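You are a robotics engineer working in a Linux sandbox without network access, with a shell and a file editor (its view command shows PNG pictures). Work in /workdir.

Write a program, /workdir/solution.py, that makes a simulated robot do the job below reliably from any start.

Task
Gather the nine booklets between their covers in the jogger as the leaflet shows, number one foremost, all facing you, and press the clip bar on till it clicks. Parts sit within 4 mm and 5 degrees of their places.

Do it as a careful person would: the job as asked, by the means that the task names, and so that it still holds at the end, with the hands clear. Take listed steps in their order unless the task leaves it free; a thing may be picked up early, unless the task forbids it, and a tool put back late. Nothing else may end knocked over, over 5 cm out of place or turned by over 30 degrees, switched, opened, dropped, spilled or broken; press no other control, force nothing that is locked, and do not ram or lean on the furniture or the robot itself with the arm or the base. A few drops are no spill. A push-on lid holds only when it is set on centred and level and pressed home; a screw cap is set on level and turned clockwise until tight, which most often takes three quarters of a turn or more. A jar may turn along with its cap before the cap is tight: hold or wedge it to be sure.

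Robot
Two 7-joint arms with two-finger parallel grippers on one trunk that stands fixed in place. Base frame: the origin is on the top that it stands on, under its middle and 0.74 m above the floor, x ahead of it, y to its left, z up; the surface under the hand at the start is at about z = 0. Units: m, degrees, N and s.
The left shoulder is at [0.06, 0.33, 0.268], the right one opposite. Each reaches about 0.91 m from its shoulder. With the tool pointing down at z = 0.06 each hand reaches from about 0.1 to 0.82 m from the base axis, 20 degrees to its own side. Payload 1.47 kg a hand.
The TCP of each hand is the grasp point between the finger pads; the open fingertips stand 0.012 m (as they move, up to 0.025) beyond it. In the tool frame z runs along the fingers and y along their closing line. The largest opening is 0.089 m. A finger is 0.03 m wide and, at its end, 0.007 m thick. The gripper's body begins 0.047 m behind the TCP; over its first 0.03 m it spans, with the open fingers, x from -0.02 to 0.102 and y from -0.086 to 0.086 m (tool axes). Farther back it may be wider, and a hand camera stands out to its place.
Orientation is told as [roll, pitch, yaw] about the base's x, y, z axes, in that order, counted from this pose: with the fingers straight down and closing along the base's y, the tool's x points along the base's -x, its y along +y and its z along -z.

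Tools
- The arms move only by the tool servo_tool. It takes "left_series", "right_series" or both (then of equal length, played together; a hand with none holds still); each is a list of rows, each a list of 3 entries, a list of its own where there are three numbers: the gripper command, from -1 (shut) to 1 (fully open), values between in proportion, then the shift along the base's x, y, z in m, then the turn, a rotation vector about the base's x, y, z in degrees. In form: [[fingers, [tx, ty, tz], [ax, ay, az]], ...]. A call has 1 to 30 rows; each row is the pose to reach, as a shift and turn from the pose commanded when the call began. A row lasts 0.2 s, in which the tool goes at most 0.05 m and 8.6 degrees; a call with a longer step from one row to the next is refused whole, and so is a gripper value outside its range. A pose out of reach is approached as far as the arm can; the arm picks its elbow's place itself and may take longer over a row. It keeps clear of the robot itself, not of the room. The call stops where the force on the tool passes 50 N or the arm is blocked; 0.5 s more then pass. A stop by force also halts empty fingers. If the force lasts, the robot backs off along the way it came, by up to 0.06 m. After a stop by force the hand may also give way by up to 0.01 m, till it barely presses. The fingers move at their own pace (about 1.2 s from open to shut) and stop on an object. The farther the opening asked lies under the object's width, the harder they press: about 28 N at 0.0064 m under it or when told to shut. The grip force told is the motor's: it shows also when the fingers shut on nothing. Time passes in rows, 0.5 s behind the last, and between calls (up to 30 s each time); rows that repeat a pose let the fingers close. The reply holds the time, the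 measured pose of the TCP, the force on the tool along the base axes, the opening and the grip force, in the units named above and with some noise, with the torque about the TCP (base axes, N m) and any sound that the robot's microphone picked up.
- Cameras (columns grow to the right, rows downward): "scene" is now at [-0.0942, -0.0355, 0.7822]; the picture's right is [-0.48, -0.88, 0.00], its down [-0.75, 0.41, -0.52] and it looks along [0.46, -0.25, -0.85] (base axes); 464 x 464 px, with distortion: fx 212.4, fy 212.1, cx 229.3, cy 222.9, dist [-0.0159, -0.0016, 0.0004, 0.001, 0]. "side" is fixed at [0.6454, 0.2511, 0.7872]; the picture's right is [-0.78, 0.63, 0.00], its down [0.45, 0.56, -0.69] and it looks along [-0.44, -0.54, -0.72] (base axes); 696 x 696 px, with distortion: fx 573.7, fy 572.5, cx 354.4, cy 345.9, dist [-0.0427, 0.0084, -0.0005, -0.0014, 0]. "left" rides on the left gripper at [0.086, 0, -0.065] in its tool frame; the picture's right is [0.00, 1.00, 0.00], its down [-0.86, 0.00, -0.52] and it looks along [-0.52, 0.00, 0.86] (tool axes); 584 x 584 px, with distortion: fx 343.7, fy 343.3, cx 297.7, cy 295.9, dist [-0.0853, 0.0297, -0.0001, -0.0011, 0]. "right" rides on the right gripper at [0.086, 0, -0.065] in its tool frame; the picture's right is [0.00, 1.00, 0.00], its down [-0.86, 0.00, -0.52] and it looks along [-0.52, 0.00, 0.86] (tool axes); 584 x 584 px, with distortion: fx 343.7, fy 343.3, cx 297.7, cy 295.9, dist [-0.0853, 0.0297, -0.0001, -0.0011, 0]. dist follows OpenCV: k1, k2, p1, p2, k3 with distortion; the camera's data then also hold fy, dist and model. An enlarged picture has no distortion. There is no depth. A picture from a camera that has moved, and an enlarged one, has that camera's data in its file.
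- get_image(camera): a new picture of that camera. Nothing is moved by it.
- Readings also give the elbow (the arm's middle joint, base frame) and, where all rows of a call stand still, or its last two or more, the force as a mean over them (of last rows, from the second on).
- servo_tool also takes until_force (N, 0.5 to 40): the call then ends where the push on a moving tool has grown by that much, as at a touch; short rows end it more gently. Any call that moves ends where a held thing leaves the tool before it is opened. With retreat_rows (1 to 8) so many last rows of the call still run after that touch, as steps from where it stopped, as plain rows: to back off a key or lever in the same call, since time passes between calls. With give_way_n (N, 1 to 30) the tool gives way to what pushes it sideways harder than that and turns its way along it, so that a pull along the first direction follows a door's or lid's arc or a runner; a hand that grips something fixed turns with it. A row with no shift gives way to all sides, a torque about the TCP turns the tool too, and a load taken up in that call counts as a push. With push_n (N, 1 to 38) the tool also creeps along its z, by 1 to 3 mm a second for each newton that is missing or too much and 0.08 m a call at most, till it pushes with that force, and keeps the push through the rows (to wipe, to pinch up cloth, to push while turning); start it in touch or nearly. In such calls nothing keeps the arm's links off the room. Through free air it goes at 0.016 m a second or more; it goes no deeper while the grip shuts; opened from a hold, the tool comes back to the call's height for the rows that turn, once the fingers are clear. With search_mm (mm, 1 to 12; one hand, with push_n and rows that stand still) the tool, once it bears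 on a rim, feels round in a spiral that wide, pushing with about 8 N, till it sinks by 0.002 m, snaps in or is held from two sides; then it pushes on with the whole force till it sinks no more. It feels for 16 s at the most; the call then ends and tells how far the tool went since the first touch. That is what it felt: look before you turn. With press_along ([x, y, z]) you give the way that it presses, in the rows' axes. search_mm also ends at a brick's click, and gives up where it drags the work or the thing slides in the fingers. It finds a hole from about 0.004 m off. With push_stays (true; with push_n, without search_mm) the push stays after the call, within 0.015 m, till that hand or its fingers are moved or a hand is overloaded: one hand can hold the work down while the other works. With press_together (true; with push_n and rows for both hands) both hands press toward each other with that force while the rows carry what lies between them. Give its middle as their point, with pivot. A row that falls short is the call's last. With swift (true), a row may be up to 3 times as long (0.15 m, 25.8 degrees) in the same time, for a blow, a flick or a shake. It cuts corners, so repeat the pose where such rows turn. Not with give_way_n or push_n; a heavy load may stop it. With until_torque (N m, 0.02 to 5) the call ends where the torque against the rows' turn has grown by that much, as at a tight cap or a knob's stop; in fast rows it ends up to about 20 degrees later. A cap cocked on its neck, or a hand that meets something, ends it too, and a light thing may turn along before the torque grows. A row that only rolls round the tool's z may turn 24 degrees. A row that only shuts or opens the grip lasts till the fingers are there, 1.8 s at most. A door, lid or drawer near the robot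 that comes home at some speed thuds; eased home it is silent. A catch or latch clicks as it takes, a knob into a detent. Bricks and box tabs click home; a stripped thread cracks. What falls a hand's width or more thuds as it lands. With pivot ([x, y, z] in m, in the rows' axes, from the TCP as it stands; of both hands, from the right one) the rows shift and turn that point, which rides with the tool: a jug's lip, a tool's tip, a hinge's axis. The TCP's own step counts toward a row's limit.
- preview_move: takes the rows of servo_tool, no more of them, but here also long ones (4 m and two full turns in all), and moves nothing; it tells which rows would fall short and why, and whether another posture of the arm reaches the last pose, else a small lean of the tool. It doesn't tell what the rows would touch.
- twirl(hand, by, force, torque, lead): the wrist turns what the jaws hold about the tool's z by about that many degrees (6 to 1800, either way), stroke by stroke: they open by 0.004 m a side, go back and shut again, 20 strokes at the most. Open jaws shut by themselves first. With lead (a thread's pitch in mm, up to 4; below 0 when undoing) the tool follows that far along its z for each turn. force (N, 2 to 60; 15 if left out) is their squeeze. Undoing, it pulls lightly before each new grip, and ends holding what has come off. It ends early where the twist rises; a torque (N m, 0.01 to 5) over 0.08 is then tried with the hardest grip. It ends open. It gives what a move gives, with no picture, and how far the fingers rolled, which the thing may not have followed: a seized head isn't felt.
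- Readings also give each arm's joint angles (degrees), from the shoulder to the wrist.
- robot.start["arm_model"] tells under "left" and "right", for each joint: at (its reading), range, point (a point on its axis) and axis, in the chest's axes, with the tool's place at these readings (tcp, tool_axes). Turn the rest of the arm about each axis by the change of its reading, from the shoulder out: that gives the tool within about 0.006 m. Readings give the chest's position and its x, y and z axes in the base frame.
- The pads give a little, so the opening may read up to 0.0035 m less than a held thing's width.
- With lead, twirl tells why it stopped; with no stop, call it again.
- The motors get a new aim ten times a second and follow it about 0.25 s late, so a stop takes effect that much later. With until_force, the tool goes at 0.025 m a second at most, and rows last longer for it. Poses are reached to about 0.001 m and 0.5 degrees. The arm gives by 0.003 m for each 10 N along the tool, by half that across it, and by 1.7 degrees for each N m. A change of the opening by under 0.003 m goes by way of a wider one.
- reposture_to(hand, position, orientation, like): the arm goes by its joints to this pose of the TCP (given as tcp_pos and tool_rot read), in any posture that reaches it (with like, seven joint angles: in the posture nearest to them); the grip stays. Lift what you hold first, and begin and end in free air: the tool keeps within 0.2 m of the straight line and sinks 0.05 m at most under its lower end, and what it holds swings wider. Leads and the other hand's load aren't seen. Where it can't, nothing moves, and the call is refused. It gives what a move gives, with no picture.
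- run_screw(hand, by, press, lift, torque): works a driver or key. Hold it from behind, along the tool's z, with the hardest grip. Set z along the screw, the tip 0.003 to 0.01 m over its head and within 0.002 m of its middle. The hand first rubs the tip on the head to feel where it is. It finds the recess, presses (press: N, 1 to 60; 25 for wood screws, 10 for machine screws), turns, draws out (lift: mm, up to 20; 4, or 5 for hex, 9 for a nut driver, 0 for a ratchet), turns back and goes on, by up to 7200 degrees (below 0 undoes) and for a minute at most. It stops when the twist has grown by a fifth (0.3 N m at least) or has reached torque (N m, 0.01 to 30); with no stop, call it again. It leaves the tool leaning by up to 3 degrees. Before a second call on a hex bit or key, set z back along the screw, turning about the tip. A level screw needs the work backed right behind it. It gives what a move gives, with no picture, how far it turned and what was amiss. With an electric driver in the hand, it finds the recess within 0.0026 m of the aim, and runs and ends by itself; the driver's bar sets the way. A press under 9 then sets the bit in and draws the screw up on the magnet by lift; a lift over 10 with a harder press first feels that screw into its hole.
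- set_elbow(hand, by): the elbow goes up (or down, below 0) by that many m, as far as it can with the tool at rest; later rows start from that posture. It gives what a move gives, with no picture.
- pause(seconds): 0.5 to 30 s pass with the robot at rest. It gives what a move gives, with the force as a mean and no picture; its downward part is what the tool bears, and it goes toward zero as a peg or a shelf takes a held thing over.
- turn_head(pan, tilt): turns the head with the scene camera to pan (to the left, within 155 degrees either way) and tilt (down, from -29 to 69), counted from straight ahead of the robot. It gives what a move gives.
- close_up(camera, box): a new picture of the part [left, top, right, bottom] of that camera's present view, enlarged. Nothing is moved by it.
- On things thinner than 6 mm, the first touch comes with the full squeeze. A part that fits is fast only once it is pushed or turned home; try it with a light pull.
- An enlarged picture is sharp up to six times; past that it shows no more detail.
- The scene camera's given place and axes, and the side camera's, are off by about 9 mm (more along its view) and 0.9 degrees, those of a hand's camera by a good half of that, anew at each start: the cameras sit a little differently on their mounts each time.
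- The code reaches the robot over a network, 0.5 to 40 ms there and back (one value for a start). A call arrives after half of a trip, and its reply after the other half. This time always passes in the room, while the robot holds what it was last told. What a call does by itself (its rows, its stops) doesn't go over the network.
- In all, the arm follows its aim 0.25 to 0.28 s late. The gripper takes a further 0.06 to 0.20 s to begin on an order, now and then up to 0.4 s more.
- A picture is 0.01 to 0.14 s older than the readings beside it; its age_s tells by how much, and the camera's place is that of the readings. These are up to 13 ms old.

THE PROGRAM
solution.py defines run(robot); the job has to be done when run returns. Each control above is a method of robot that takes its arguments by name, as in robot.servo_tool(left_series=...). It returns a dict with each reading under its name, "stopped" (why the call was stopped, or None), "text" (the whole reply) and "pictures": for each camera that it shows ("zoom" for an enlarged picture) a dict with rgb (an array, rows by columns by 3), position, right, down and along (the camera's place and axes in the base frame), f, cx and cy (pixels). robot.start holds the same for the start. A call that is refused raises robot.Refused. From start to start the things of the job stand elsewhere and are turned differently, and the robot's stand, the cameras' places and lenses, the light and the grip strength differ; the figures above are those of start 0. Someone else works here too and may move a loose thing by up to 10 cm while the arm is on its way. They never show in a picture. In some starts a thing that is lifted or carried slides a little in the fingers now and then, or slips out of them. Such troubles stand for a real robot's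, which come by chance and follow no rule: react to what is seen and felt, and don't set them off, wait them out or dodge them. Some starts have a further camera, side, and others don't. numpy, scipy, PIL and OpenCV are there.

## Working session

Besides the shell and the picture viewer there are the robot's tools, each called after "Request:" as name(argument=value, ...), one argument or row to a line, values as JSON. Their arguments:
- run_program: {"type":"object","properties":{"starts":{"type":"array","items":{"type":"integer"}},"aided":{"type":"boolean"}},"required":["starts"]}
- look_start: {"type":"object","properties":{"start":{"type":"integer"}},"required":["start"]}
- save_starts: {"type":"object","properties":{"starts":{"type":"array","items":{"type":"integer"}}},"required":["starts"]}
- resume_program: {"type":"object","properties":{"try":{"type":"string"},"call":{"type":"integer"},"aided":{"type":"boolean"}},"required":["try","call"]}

Start 0 reads:
clock: 0.0
left_tcp_pos: [0.3892, -0.0443, 0.3332]
left_tool_rot: [0.0, 0.0, 0.0]
left_force: [0.2, 0.3, -0.3]
left_torque: [-0.03, 0.02, -0.03]
left_width: 0.0887
left_finger_force: 0.0
left_joint angles: [44.1, 3.8, 4.7, 95.1, -0.3, 81.0, -131.1]
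left_elbow: [0.1082, 0.2793, 0.5585]
right_tcp_pos: [0.0682, -0.7305, 0.3514]
right_tool_rot: [0.0, 0.0, 0.0]
right_force: [-0.6, 0.2, -0.3]
right_torque: [-0.01, -0.01, 0.02]
right_width: 0.0888
right_finger_force: 0.0
right_joint angles: [-79.2, -15.2, -8.2, 112.2, -2.1, 82.8, 93.2]
right_elbow: [0.0477, -0.3055, 0.5645]
chest position: [0.0, 0.0001, 0.2679]
chest axes: [[1.0, 0.0, 0.0], [0.0, 1.0, 0.0], [0.0, 0.0, 1.0]]
head pan, tilt: [-28.4, 58.7]
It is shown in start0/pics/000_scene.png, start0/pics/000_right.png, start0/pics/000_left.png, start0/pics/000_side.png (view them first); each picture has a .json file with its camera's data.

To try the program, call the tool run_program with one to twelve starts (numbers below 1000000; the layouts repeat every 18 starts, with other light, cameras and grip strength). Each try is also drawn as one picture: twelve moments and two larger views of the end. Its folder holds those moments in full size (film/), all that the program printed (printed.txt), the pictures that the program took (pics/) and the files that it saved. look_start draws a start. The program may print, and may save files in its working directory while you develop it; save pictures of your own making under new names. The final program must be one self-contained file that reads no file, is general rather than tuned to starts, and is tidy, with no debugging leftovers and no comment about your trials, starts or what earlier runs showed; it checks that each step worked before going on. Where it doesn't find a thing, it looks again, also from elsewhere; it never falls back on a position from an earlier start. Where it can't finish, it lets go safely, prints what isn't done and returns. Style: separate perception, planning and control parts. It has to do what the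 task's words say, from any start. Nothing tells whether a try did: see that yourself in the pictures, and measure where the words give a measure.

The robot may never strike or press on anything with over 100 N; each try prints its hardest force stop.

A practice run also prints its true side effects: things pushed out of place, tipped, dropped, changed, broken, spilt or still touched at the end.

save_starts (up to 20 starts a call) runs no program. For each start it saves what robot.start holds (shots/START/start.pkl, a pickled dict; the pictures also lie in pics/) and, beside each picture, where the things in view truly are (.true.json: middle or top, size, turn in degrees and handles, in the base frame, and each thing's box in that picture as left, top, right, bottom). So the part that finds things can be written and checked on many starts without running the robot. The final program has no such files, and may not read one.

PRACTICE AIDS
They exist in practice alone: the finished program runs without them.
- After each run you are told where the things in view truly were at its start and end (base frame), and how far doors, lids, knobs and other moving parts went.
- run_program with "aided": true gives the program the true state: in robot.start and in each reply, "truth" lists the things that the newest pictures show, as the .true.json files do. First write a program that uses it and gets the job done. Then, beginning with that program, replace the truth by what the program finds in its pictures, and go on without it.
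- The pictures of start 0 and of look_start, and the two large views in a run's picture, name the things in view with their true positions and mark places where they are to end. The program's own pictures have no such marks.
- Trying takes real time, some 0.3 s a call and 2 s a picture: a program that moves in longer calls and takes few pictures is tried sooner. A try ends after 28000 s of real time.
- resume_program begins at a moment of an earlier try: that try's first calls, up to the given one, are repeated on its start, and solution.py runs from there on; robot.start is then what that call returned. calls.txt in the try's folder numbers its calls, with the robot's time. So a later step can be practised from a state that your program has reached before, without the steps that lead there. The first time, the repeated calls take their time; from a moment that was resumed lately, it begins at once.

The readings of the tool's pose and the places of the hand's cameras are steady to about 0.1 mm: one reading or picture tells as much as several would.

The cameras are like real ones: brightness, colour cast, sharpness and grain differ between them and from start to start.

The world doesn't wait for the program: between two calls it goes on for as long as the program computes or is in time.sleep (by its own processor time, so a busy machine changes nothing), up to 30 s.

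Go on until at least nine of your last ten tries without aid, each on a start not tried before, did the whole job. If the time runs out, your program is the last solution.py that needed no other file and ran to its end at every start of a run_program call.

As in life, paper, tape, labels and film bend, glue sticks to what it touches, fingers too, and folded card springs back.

```bash
cd /workdir; ls -laR . | head -50; cat start0/pics/*.json; nproc; free -g
```

```text
.:
total 16
drwxr-xr-x  4 agent agent 4096 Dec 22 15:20 .
drwxr-xr-x 22 root  root  4096 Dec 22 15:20 ..
drwxr-xr-x  2 agent agent 4096 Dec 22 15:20 pics
drwxr-xr-x  3 agent agent 4096 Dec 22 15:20 start0

./pics:
total 8
drwxr-xr-x 2 agent agent 4096 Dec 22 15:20 .
drwxr-xr-x 4 agent agent 4096 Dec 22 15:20 ..

./start0:
total 12
drwxr-xr-x 3 agent agent 4096 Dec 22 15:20 .
drwxr-xr-x 4 agent agent 4096 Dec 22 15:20 ..
drwxr-xr-x 2 agent agent 4096 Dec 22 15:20 pics

./start0/pics:
total 1636
drwxr-xr-x 2 agent agent   4096 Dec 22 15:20 .
drwxr-xr-x 3 agent agent   4096 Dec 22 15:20 ..
-rw-r--r-- 1 agent agent    275 Jan  1  1970 000_left.json
-rw-r--r-- 1 agent agent 419835 Jan  1  1970 000_left.png
-rw-r--r-- 1 agent agent    274 Jan  1  1970 000_right.json
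-rw-r--r-- 1 agent agent 354475 Jan  1  1970 000_right.png
-rw-r--r-- 1 agent agent    279 Jan  1  1970 000_scene.json
-rw-r--r-- 1 agent agent 266894 Jan  1  1970 000_scene.png
-rw-r--r-- 1 agent agent    276 Jan  1  1970 000_side.json
-rw-r--r-- 1 agent agent 599347 Jan  1  1970 000_side.png
{"position": [0.304, -0.0445, 0.3978], "right": [0.0002, 1.0, 0.0002], "down": [0.8561, -0.0002, 0.5169], "along": [0.5169, 0.0001, -0.8561], "f": 343.7, "cx": 297.7, "cy": 295.9, "fy": 343.3, "dist": [-0.0853, 0.0297, -0.0001, -0.0011, 0], "model": "radial", "age_s": 0.016}{"position": [-0.0185, -0.73, 0.4156], "right": [0.0006, 1.0, 0.0001], "down": [0.856, -0.0006, 0.5169], "along": [0.5169, -0.0003, -0.856], "f": 343.7, "cx": 297.7, "cy": 295.9, "fy": 343.3, "dist": [-0.0853, 0.0297, -0.0001, -0.0011, 0], "model": "radial", "age_s": 0.021}{"position": [-0.0942, -0.0355, 0.7822], "right": [-0.4757, -0.8796, 0.0], "down": [-0.7513, 0.4063, -0.5201], "along": [0.4574, -0.2474, -0.8541], "f": 212.4, "cx": 229.3, "cy": 222.9, "fy": 212.1, "dist": [-0.0159, -0.0016, 0.0004, 0.001, 0], "model": "radial", "age_s": 0.035}{"position": [0.6454, 0.2511, 0.7872], "right": [-0.7782, 0.628, 0.0], "down": [0.4527, 0.561, -0.6931], "along": [-0.4353, -0.5394, -0.7208], "f": 573.7, "cx": 354.4, "cy": 345.9, "fy": 572.5, "dist": [-0.0427, 0.0084, -0.0005, -0.0014, 0], "model": "radial", "age_s": 0.029}2
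               total        used        free      shared  buff/cache   available
Mem:               3           0           3           0           0           3
Swap:              0           0           0
```

View /workdir/start0/pics/000_scene.png

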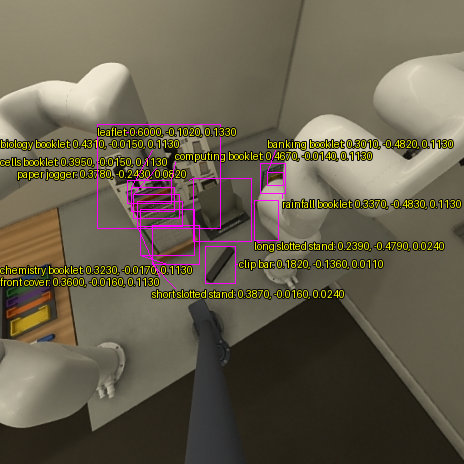

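View /workdir/start0/pics/000_right.png

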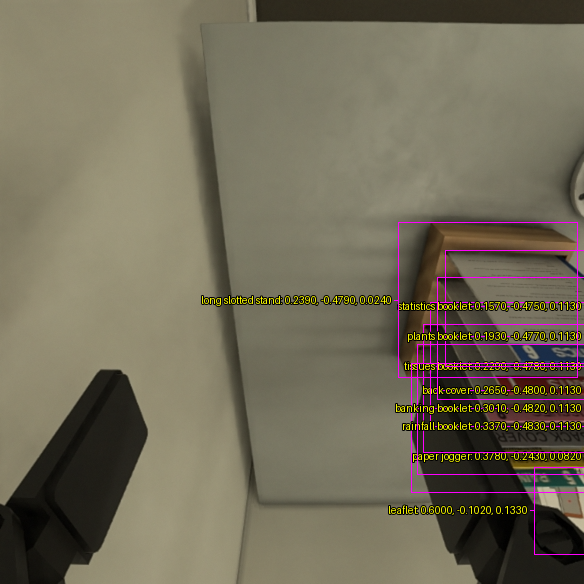

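View /workdir/start0/pics/000_left.png

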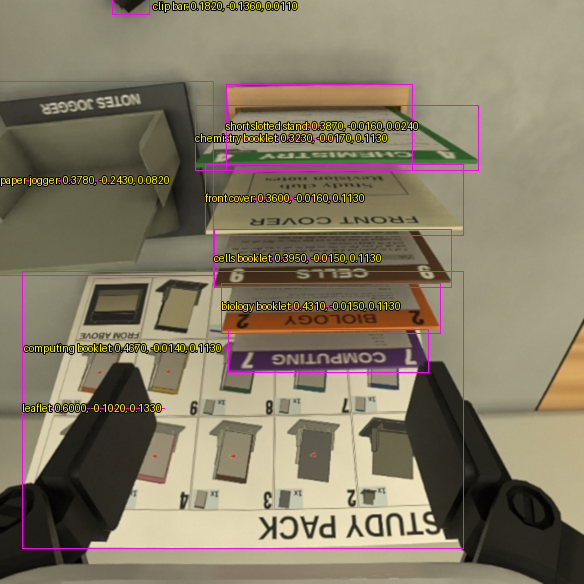

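View /workdir/start0/pics/000_side.png

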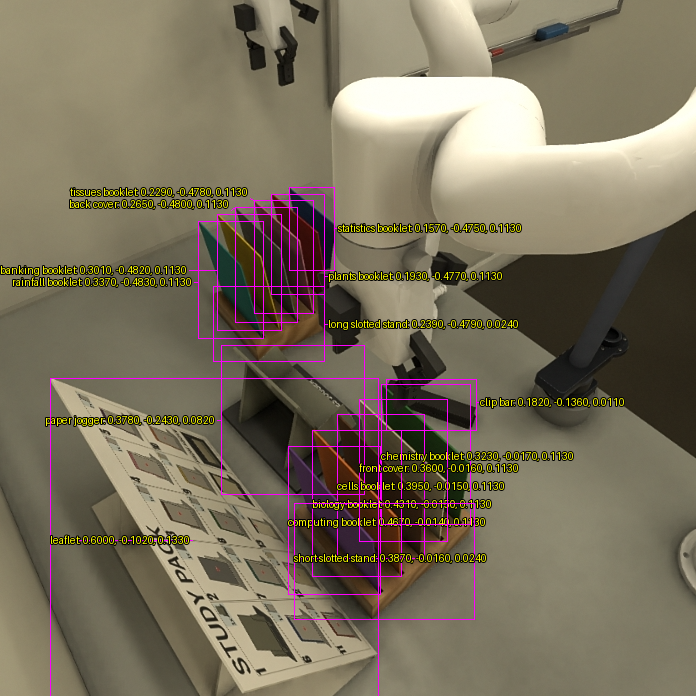

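Request:
save_starts(
  starts=[0,1,2,3,4,5,6,7,8,9,10,11,12,13,14,15,16,17],
)

```text
shots/0: start.pkl, pics/000_scene.true.json, pics/000_right.true.json, pics/000_left.true.json, pics/000_side.true.json
shots/1: start.pkl, pics/000_scene.true.json, pics/000_right.true.json, pics/000_left.true.json, pics/000_side.true.json
shots/2: start.pkl, pics/000_scene.true.json, pics/000_right.true.json, pics/000_left.true.json, pics/000_side.true.json
shots/3: start.pkl, pics/000_scene.true.json, pics/000_right.true.json, pics/000_left.true.json, pics/000_side.true.json
shots/4: start.pkl, pics/000_scene.true.json, pics/000_right.true.json, pics/000_left.true.json, pics/000_side.true.json
shots/5: start.pkl, pics/000_scene.true.json, pics/000_right.true.json, pics/000_left.true.json, pics/000_side.true.json
shots/6: start.pkl, pics/000_scene.true.json, pics/000_right.true.json, pics/000_left.true.json, pics/000_side.true.json
shots/7: start.pkl, pics/000_scene.true.json, pics/000_right.true.json, pics/000_left.true.json, pics/000_side.true.json
shots/8: start.pkl, pics/000_scene.true.json, pics/000_right.true.json, pics/000_left.true.json, pics/000_side.true.json
shots/9: start.pkl, pics/000_scene.true.json, pics/000_right.true.json, pics/000_left.true.json, pics/000_side.true.json
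shots/10: start.pkl, pics/000_scene.true.json, pics/000_right.true.json, pics/000_left.true.json, pics/000_side.true.json
shots/11: start.pkl, pics/000_scene.true.json, pics/000_right.true.json, pics/000_left.true.json, pics/000_side.true.json
shots/12: start.pkl, pics/000_scene.true.json, pics/000_right.true.json, pics/000_left.true.json, pics/000_side.true.json
shots/13: start.pkl, pics/000_scene.true.json, pics/000_right.true.json, pics/000_left.true.json, pics/000_side.true.json
shots/14: start.pkl, pics/000_scene.true.json, pics/000_right.true.json, pics/000_left.true.json, pics/000_side.true.json
shots/15: start.pkl, pics/000_scene.true.json, pics/000_right.true.json, pics/000_left.true.json, pics/000_side.true.json
shots/16: start.pkl, pics/000_scene.true.json, pics/000_right.true.json, pics/000_left.true.json, pics/000_side.true.json
shots/17: start.pkl, pics/000_scene.true.json, pics/000_right.true.json, pics/000_left.true.json, pics/000_side.true.json
```

```bash
cd /workdir; ls shots/0 shots/0/pics; cat shots/0/pics/000_side.true.json; echo; python3 -c "
import pickle
s=pickle.load(open('shots/0/start.pkl','rb'))
for k,v in s.items():
    if k=='pictures':
        for c,p in v.items(): print(c,{a:(b if a!='rgb' else b.shape) for a,b in p.items()})
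    else: print(k,v)
"; python3 -V; pip list 2>/dev/null
```

```text
shots/0:
pics
start.pkl

shots/0/pics:
000_left.json
000_left.png
000_left.true.json
000_right.json
000_right.png
000_right.true.json
000_scene.json
000_scene.png
000_scene.true.json
000_side.json
000_side.png
000_side.true.json
{"time_s": 0.0, "things": [{"name": "paper jogger", "centre": [0.378, -0.243, 0.082], "size": [0.2, 0.162, 0.163], "yaw": -86.0, "tilt": 0, "foot_top_z": [0.0, 0.163], "box": [221, 345, 364, 494]}, {"name": "back cover", "centre": [0.265, -0.48, 0.113], "size": [0.148, 0.002, 0.21], "yaw": -92.0, "tilt": 6, "foot_top_z": [0.008, 0.217], "box": [235, 207, 297, 322]}, {"name": "cells booklet", "centre": [0.395, -0.015, 0.113], "size": [0.148, 0.002, 0.21], "yaw": -89.0, "tilt": 5, "foot_top_z": [0.008, 0.217], "box": [337, 414, 424, 558]}, {"name": "tissues booklet", "centre": [0.229, -0.478, 0.113], "size": [0.148, 0.002, 0.21], "yaw": -92.0, "tilt": 5, "foot_top_z": [0.008, 0.217], "box": [254, 200, 313, 313]}, {"name": "computing booklet", "centre": [0.467, -0.014, 0.113], "size": [0.148, 0.002, 0.21], "yaw": -89.0, "tilt": 5, "foot_top_z": [0.008, 0.217], "box": [288, 446, 380, 594]}, {"name": "statistics booklet", "centre": [0.157, -0.475, 0.113], "size": [0.148, 0.002, 0.21], "yaw": -92.0, "tilt": 5, "foot_top_z": [0.008, 0.217], "box": [289, 187, 334, 270]}, {"name": "rainfall booklet", "centre": [0.337, -0.483, 0.113], "size": [0.148, 0.002, 0.21], "yaw": -92.0, "tilt": 5, "foot_top_z": [0.008, 0.217], "box": [198, 221, 263, 338]}, {"name": "chemistry booklet", "centre": [0.323, -0.017, 0.113], "size": [0.148, 0.002, 0.21], "yaw": -89.0, "tilt": 5, "foot_top_z": [0.008, 0.217], "box": [381, 384, 470, 524]}, {"name": "banking booklet", "centre": [0.301, -0.482, 0.113], "size":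 [0.148, 0.002, 0.21], "yaw": -92.0, "tilt": 5, "foot_top_z": [0.008, 0.217], "box": [217, 214, 281, 330]}, {"name": "biology booklet", "centre": [0.431, -0.015, 0.113], "size": [0.148, 0.002, 0.21], "yaw": -89.0, "tilt": 5, "foot_top_z": [0.008, 0.217], "box": [312, 430, 401, 576]}, {"name": "plants booklet", "centre": [0.193, -0.477, 0.113], "size": [0.148, 0.002, 0.21], "yaw": -92.0, "tilt": 5, "foot_top_z": [0.008, 0.217], "box": [271, 194, 324, 294]}, {"name": "front cover", "centre": [0.36, -0.016, 0.113], "size": [0.148, 0.002, 0.21], "yaw": -89.0, "tilt": 6, "foot_top_z": [0.008, 0.217], "box": [359, 399, 447, 541]}, {"name": "clip bar", "centre": [0.182, -0.136, 0.011], "size": [0.159, 0.036, 0.022], "yaw": -63.0, "tilt": 0, "foot_top_z": [0.0, 0.022], "box": [386, 379, 476, 430]}, {"name": "short slotted stand", "centre": [0.387, -0.016, 0.024], "size": [0.166, 0.184, 0.048], "yaw": -89.0, "tilt": 0, "foot_top_z": [0.0, 0.048], "box": [294, 503, 474, 619]}, {"name": "leaflet", "centre": [0.6, -0.102, 0.133], "size": [0.42, 0.193, 0.265], "yaw": -89.0, "tilt": 0, "foot_top_z": [0.0, 0.265], "box": [50, 378, 378, 705]}, {"name": "long slotted stand", "centre": [0.239, -0.479, 0.024], "size": [0.166, 0.22, 0.048], "yaw": -92.0, "tilt": 0, "foot_top_z": [0.0, 0.048], "box": [213, 286, 324, 361]}]}
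stopped None
text clock: 0.0
left_tcp_pos: [0.3892, -0.0443, 0.3332]
left_tool_rot: [0.0, 0.0, 0.0]
left_force: [0.2, 0.3, -0.3]
left_torque: [-0.03, 0.02, -0.03]
left_width: 0.0887
left_finger_force: 0.0
left_joint angles: [44.1, 3.8, 4.7, 95.1, -0.3, 81.0, -131.1]
left_elbow: [0.1082, 0.2793, 0.5585]
right_tcp_pos: [0.0682, -0.7305, 0.3514]
right_tool_rot: [0.0, 0.0, 0.0]
right_force: [-0.6, 0.2, -0.3]
right_torque: [-0.01, -0.01, 0.02]
right_width: 0.0888
right_finger_force: 0.0
right_joint angles: [-79.2, -15.2, -8.2, 112.2, -2.1, 82.8, 93.2]
right_elbow: [0.0477, -0.3055, 0.5645]
chest position: [0.0, 0.0001, 0.2679]
chest axes: [[1.0, 0.0, 0.0], [0.0, 1.0, 0.0], [0.0, 0.0, 1.0]]
head pan, tilt: [-28.4, 58.7]
clock 0.0
left_tcp_pos [0.3892, -0.0443, 0.3332]
left_tool_rot [0.0, 0.0, 0.0]
left_force [0.2, 0.3, -0.3]
left_torque [-0.03, 0.02, -0.03]
left_width 0.0887
left_finger_force 0.0
left_joint angles [44.1, 3.8, 4.7, 95.1, -0.3, 81.0, -131.1]
left_elbow [0.1082, 0.2793, 0.5585]
right_tcp_pos [0.0682, -0.7305, 0.3514]
right_tool_rot [0.0, 0.0, 0.0]
right_force [-0.6, 0.2, -0.3]
right_torque [-0.01, -0.01, 0.02]
right_width 0.0888
right_finger_force 0.0
right_joint angles [-79.2, -15.2, -8.2, 112.2, -2.1, 82.8, 93.2]
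right_elbow [0.0477, -0.3055, 0.5645]
chest position [0.0, 0.0001, 0.2679]
chest axes [[1.0, 0.0, 0.0], [0.0, 1.0, 0.0], [0.0, 0.0, 1.0]]
head pan, tilt [-28.4, 58.7]
scene {'position': array([-0.0942, -0.0355,  0.7822]), 'right': array([-0.4757, -0.8796,  0.    ]), 'down': array([-0.7513,  0.4063, -0.5201]), 'along': array([ 0.4574, -0.2474, -0.8541]), 'f': 212.4, 'cx': 229.3, 'cy': 222.9, 'fy': 212.1, 'dist': array([-0.0159, -0.0016,  0.0004,  0.001 ,  0.    ]), 'model': 'radial', 'age_s': 0.035, 'rgb': (464, 464, 3)}
right {'position': array([-0.0185, -0.73  ,  0.4156]), 'right': array([6.e-04, 1.e+00, 1.e-04]), 'down': array([ 8.560e-01, -6.000e-04,  5.169e-01]), 'along': array([ 5.169e-01, -3.000e-04, -8.560e-01]), 'f': 343.7, 'cx': 297.7, 'cy': 295.9, 'fy': 343.3, 'dist': array([-0.0853,  0.0297, -0.0001, -0.0011,  0.    ]), 'model': 'radial', 'age_s': 0.021, 'rgb': (584, 584, 3)}
left {'position': array([ 0.304 , -0.0445,  0.3978]), 'right': array([2.e-04, 1.e+00, 2.e-04]), 'down': array([ 8.561e-01, -2.000e-04,  5.169e-01]), 'along': array([ 5.169e-01,  1.000e-04, -8.561e-01]), 'f': 343.7, 'cx': 297.7, 'cy': 295.9, 'fy': 343.3, 'dist': array([-0.0853,  0.0297, -0.0001, -0.0011,  0.    ]), 'model': 'radial', 'age_s': 0.016, 'rgb': (584, 584, 3)}
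side {'position': array([0.6454, 0.2511, 0.7872]), 'right': array([-0.7782,  0.628 ,  0.    ]), 'down': array([ 0.4527,  0.561 , -0.6931]), 'along': array([-0.4353, -0.5394, -0.7208]), 'f': 573.7, 'cx': 354.4, 'cy': 345.9, 'fy': 572.5, 'dist': array([-0.0427,  0.0084, -0.0005, -0.0014,  0.    ]), 'model': 'radial', 'age_s': 0.029, 'rgb': (696, 696, 3)}
arm_model {'left': {'at': [44.15, 3.83, 4.72, 95.14, -0.31, 81.04, -131.09], 'range': [[-175.0, 175.0], [-116.0, 118.0], [-175.0, 175.0], [-3.0, 181.0], [-175.0, 175.0], [-95.0, 178.0], [-175.0, 175.0]], 'point': [[0.06, 0.33, 0.0], [0.06, 0.33, 0.0], [0.0741, 0.3164, 0.2924], [0.1085, 0.2769, 0.2889], [0.3392, 0.0131, 0.3121], [0.3392, 0.0131, 0.3121], [0.3891, -0.0441, 0.2151]], 'axis': [[0.0, 0.0, -1.0], [0.6965, 0.7176, 0.0], [-0.048, 0.0466, -0.9978], [0.753, 0.658, -0.0055], [-0.6493, 0.7444, 0.1558], [0.7536, 0.6574, -0.0001], [0.0001, 0.0001, 1.0]], 'slides': [False, False, False, False, False, False, False], 'tcp': [0.3891, -0.0442, 0.0653], 'tool_axes': [[-1.0, -0.0002, 0.0001], [-0.0002, 1.0, -0.0001], [-0.0001, -0.0001, -1.0]]}, 'right': {'at': [-79.21, -15.16, -8.17, 112.24, -2.15, 82.78, 93.17], 'range': [[-175.0, 175.0], [-116.0, 118.0], [-175.0, 175.0], [-3.0, 181.0], [-175.0, 175.0], [-95.0, 178.0], [-175.0, 175.0]], 'point': [[0.06, -0.33, 0.0], [0.06, -0.33, 0.0], [0.0457, -0.2547, 0.2828], [0.0477, -0.3054, 0.2964], [0.0641, -0.6545, 0.3302], [0.0641, -0.6545, 0.3302], [0.0683, -0.7304, 0.2332]], 'axis': [[0.0, 0.0, 1.0], [0.9823, 0.1871, 0.0], [-0.049, 0.257, 0.9652], [0.998, 0.0505, 0.0372], [0.0548, -0.9906, -0.1256], [0.9985, 0.0552, 0.0], [0.0, -0.0001, -1.0]], 'slides': [False, False, False, False, False, False, False], 'tcp': [0.0683, -0.7304, 0.0834], 'tool_axes': [[-1.0, 0.0, 0.0], [0.0, 1.0, -0.0001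], [0.0, -0.0001, -1.0]]}}
Python 3.13.15
```

```bash
cd /workdir; cat > /tmp/a.py <<'E'
import pickle,json,glob
import numpy as np
for i in range(18):
    s=pickle.load(open(f'shots/{i}/start.pkl','rb'))
    T={}
    for f in glob.glob(f'shots/{i}/pics/*.true.json'):
        for t in json.load(open(f))['things']: T[t['name']]=t
    print('==',i,s['left_tcp_pos'],s['left_tool_rot'],s['right_tcp_pos'],s['right_tool_rot'],s['chest position'],s['head pan, tilt'],list(s['pictures']))
    for n,t in sorted(T.items(),key=lambda a:('booklet' in a[0] or 'cover' in a[0],round(a[1]['centre'][1]/0.15),a[1]['centre'][0])):
        print('   ',n,t['centre'],t['size'],t['yaw'],t['tilt'],{k:v for k,v in t.items() if k not in('name','centre','size','yaw','tilt','box','foot_top_z')})
E
python3 /tmp/a.py; python3 -c "
import cv2,scipy,numpy,PIL;print(cv2.__version__,scipy.__version__,numpy.__version__,PIL.__version__)"; fc-list | head; python3 -c "import matplotlib"; python3 -c "import mujoco"
```

```text
== 0 [0.3892, -0.0443, 0.3332] [0.0, 0.0, 0.0] [0.0682, -0.7305, 0.3514] [0.0, 0.0, 0.0] [0.0, 0.0001, 0.2679] [-28.4, 58.7] ['scene', 'right', 'left', 'side']
    long slotted stand [0.239, -0.479, 0.024] [0.166, 0.22, 0.048] -92.0 0 {}
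    paper jogger [0.378, -0.243, 0.082] [0.2, 0.162, 0.163] -86.0 0 {}
    clip bar [0.182, -0.136, 0.011] [0.159, 0.036, 0.022] -63.0 0 {}
    leaflet [0.6, -0.102, 0.133] [0.42, 0.193, 0.265] -89.0 0 {}
    short slotted stand [0.387, -0.016, 0.024] [0.166, 0.184, 0.048] -89.0 0 {}
    statistics booklet [0.157, -0.475, 0.113] [0.148, 0.002, 0.21] -92.0 5 {}
    plants booklet [0.193, -0.477, 0.113] [0.148, 0.002, 0.21] -92.0 5 {}
    tissues booklet [0.229, -0.478, 0.113] [0.148, 0.002, 0.21] -92.0 5 {}
    back cover [0.265, -0.48, 0.113] [0.148, 0.002, 0.21] -92.0 6 {}
    banking booklet [0.301, -0.482, 0.113] [0.148, 0.002, 0.21] -92.0 5 {}
    rainfall booklet [0.337, -0.483, 0.113] [0.148, 0.002, 0.21] -92.0 5 {}
    chemistry booklet [0.323, -0.017, 0.113] [0.148, 0.002, 0.21] -89.0 5 {}
    front cover [0.36, -0.016, 0.113] [0.148, 0.002, 0.21] -89.0 6 {}
    cells booklet [0.395, -0.015, 0.113] [0.148, 0.002, 0.21] -89.0 5 {}
    biology booklet [0.431, -0.015, 0.113] [0.148, 0.002, 0.21] -89.0 5 {}
    computing booklet [0.467, -0.014, 0.113] [0.148, 0.002, 0.21] -89.0 5 {}
4.12.0 1.16.1 2.3.5 12.3.0Traceback (most recent call last):
  File "/tmp/a.py", line 8, in <module>
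    print('==',i,s['left_tcp_pos'],s['left_tool_rot'],s['right_tcp_pos'],s['right_tool_rot'],s['chest position'],s['head pan, tilt'],list(s['pictures']))
                                                                                                                 ~^^^^^^^^^^^^^^^^^^
KeyError: 'head pan, tilt'
bash: fc-list: command not found
Traceback (most recent call last):
  File "<string>", line 1, in <module>
    import matplotlib
ModuleNotFoundError: No module named 'matplotlib'
```

```bash
cd /workdir; mkdir -p v; cat > /tmp/b.py <<'E'
import cv2,numpy as np
ims=[cv2.resize(cv2.imread(f'shots/{i}/pics/000_scene.png'),(464,464)) for i in range(12)]
cv2.imwrite('v/scenes.png',np.vstack([np.hstack(ims[i*4:i*4+4]) for i in range(3)]))
E
python3 /tmp/b.py
```

```text
(no output)
```

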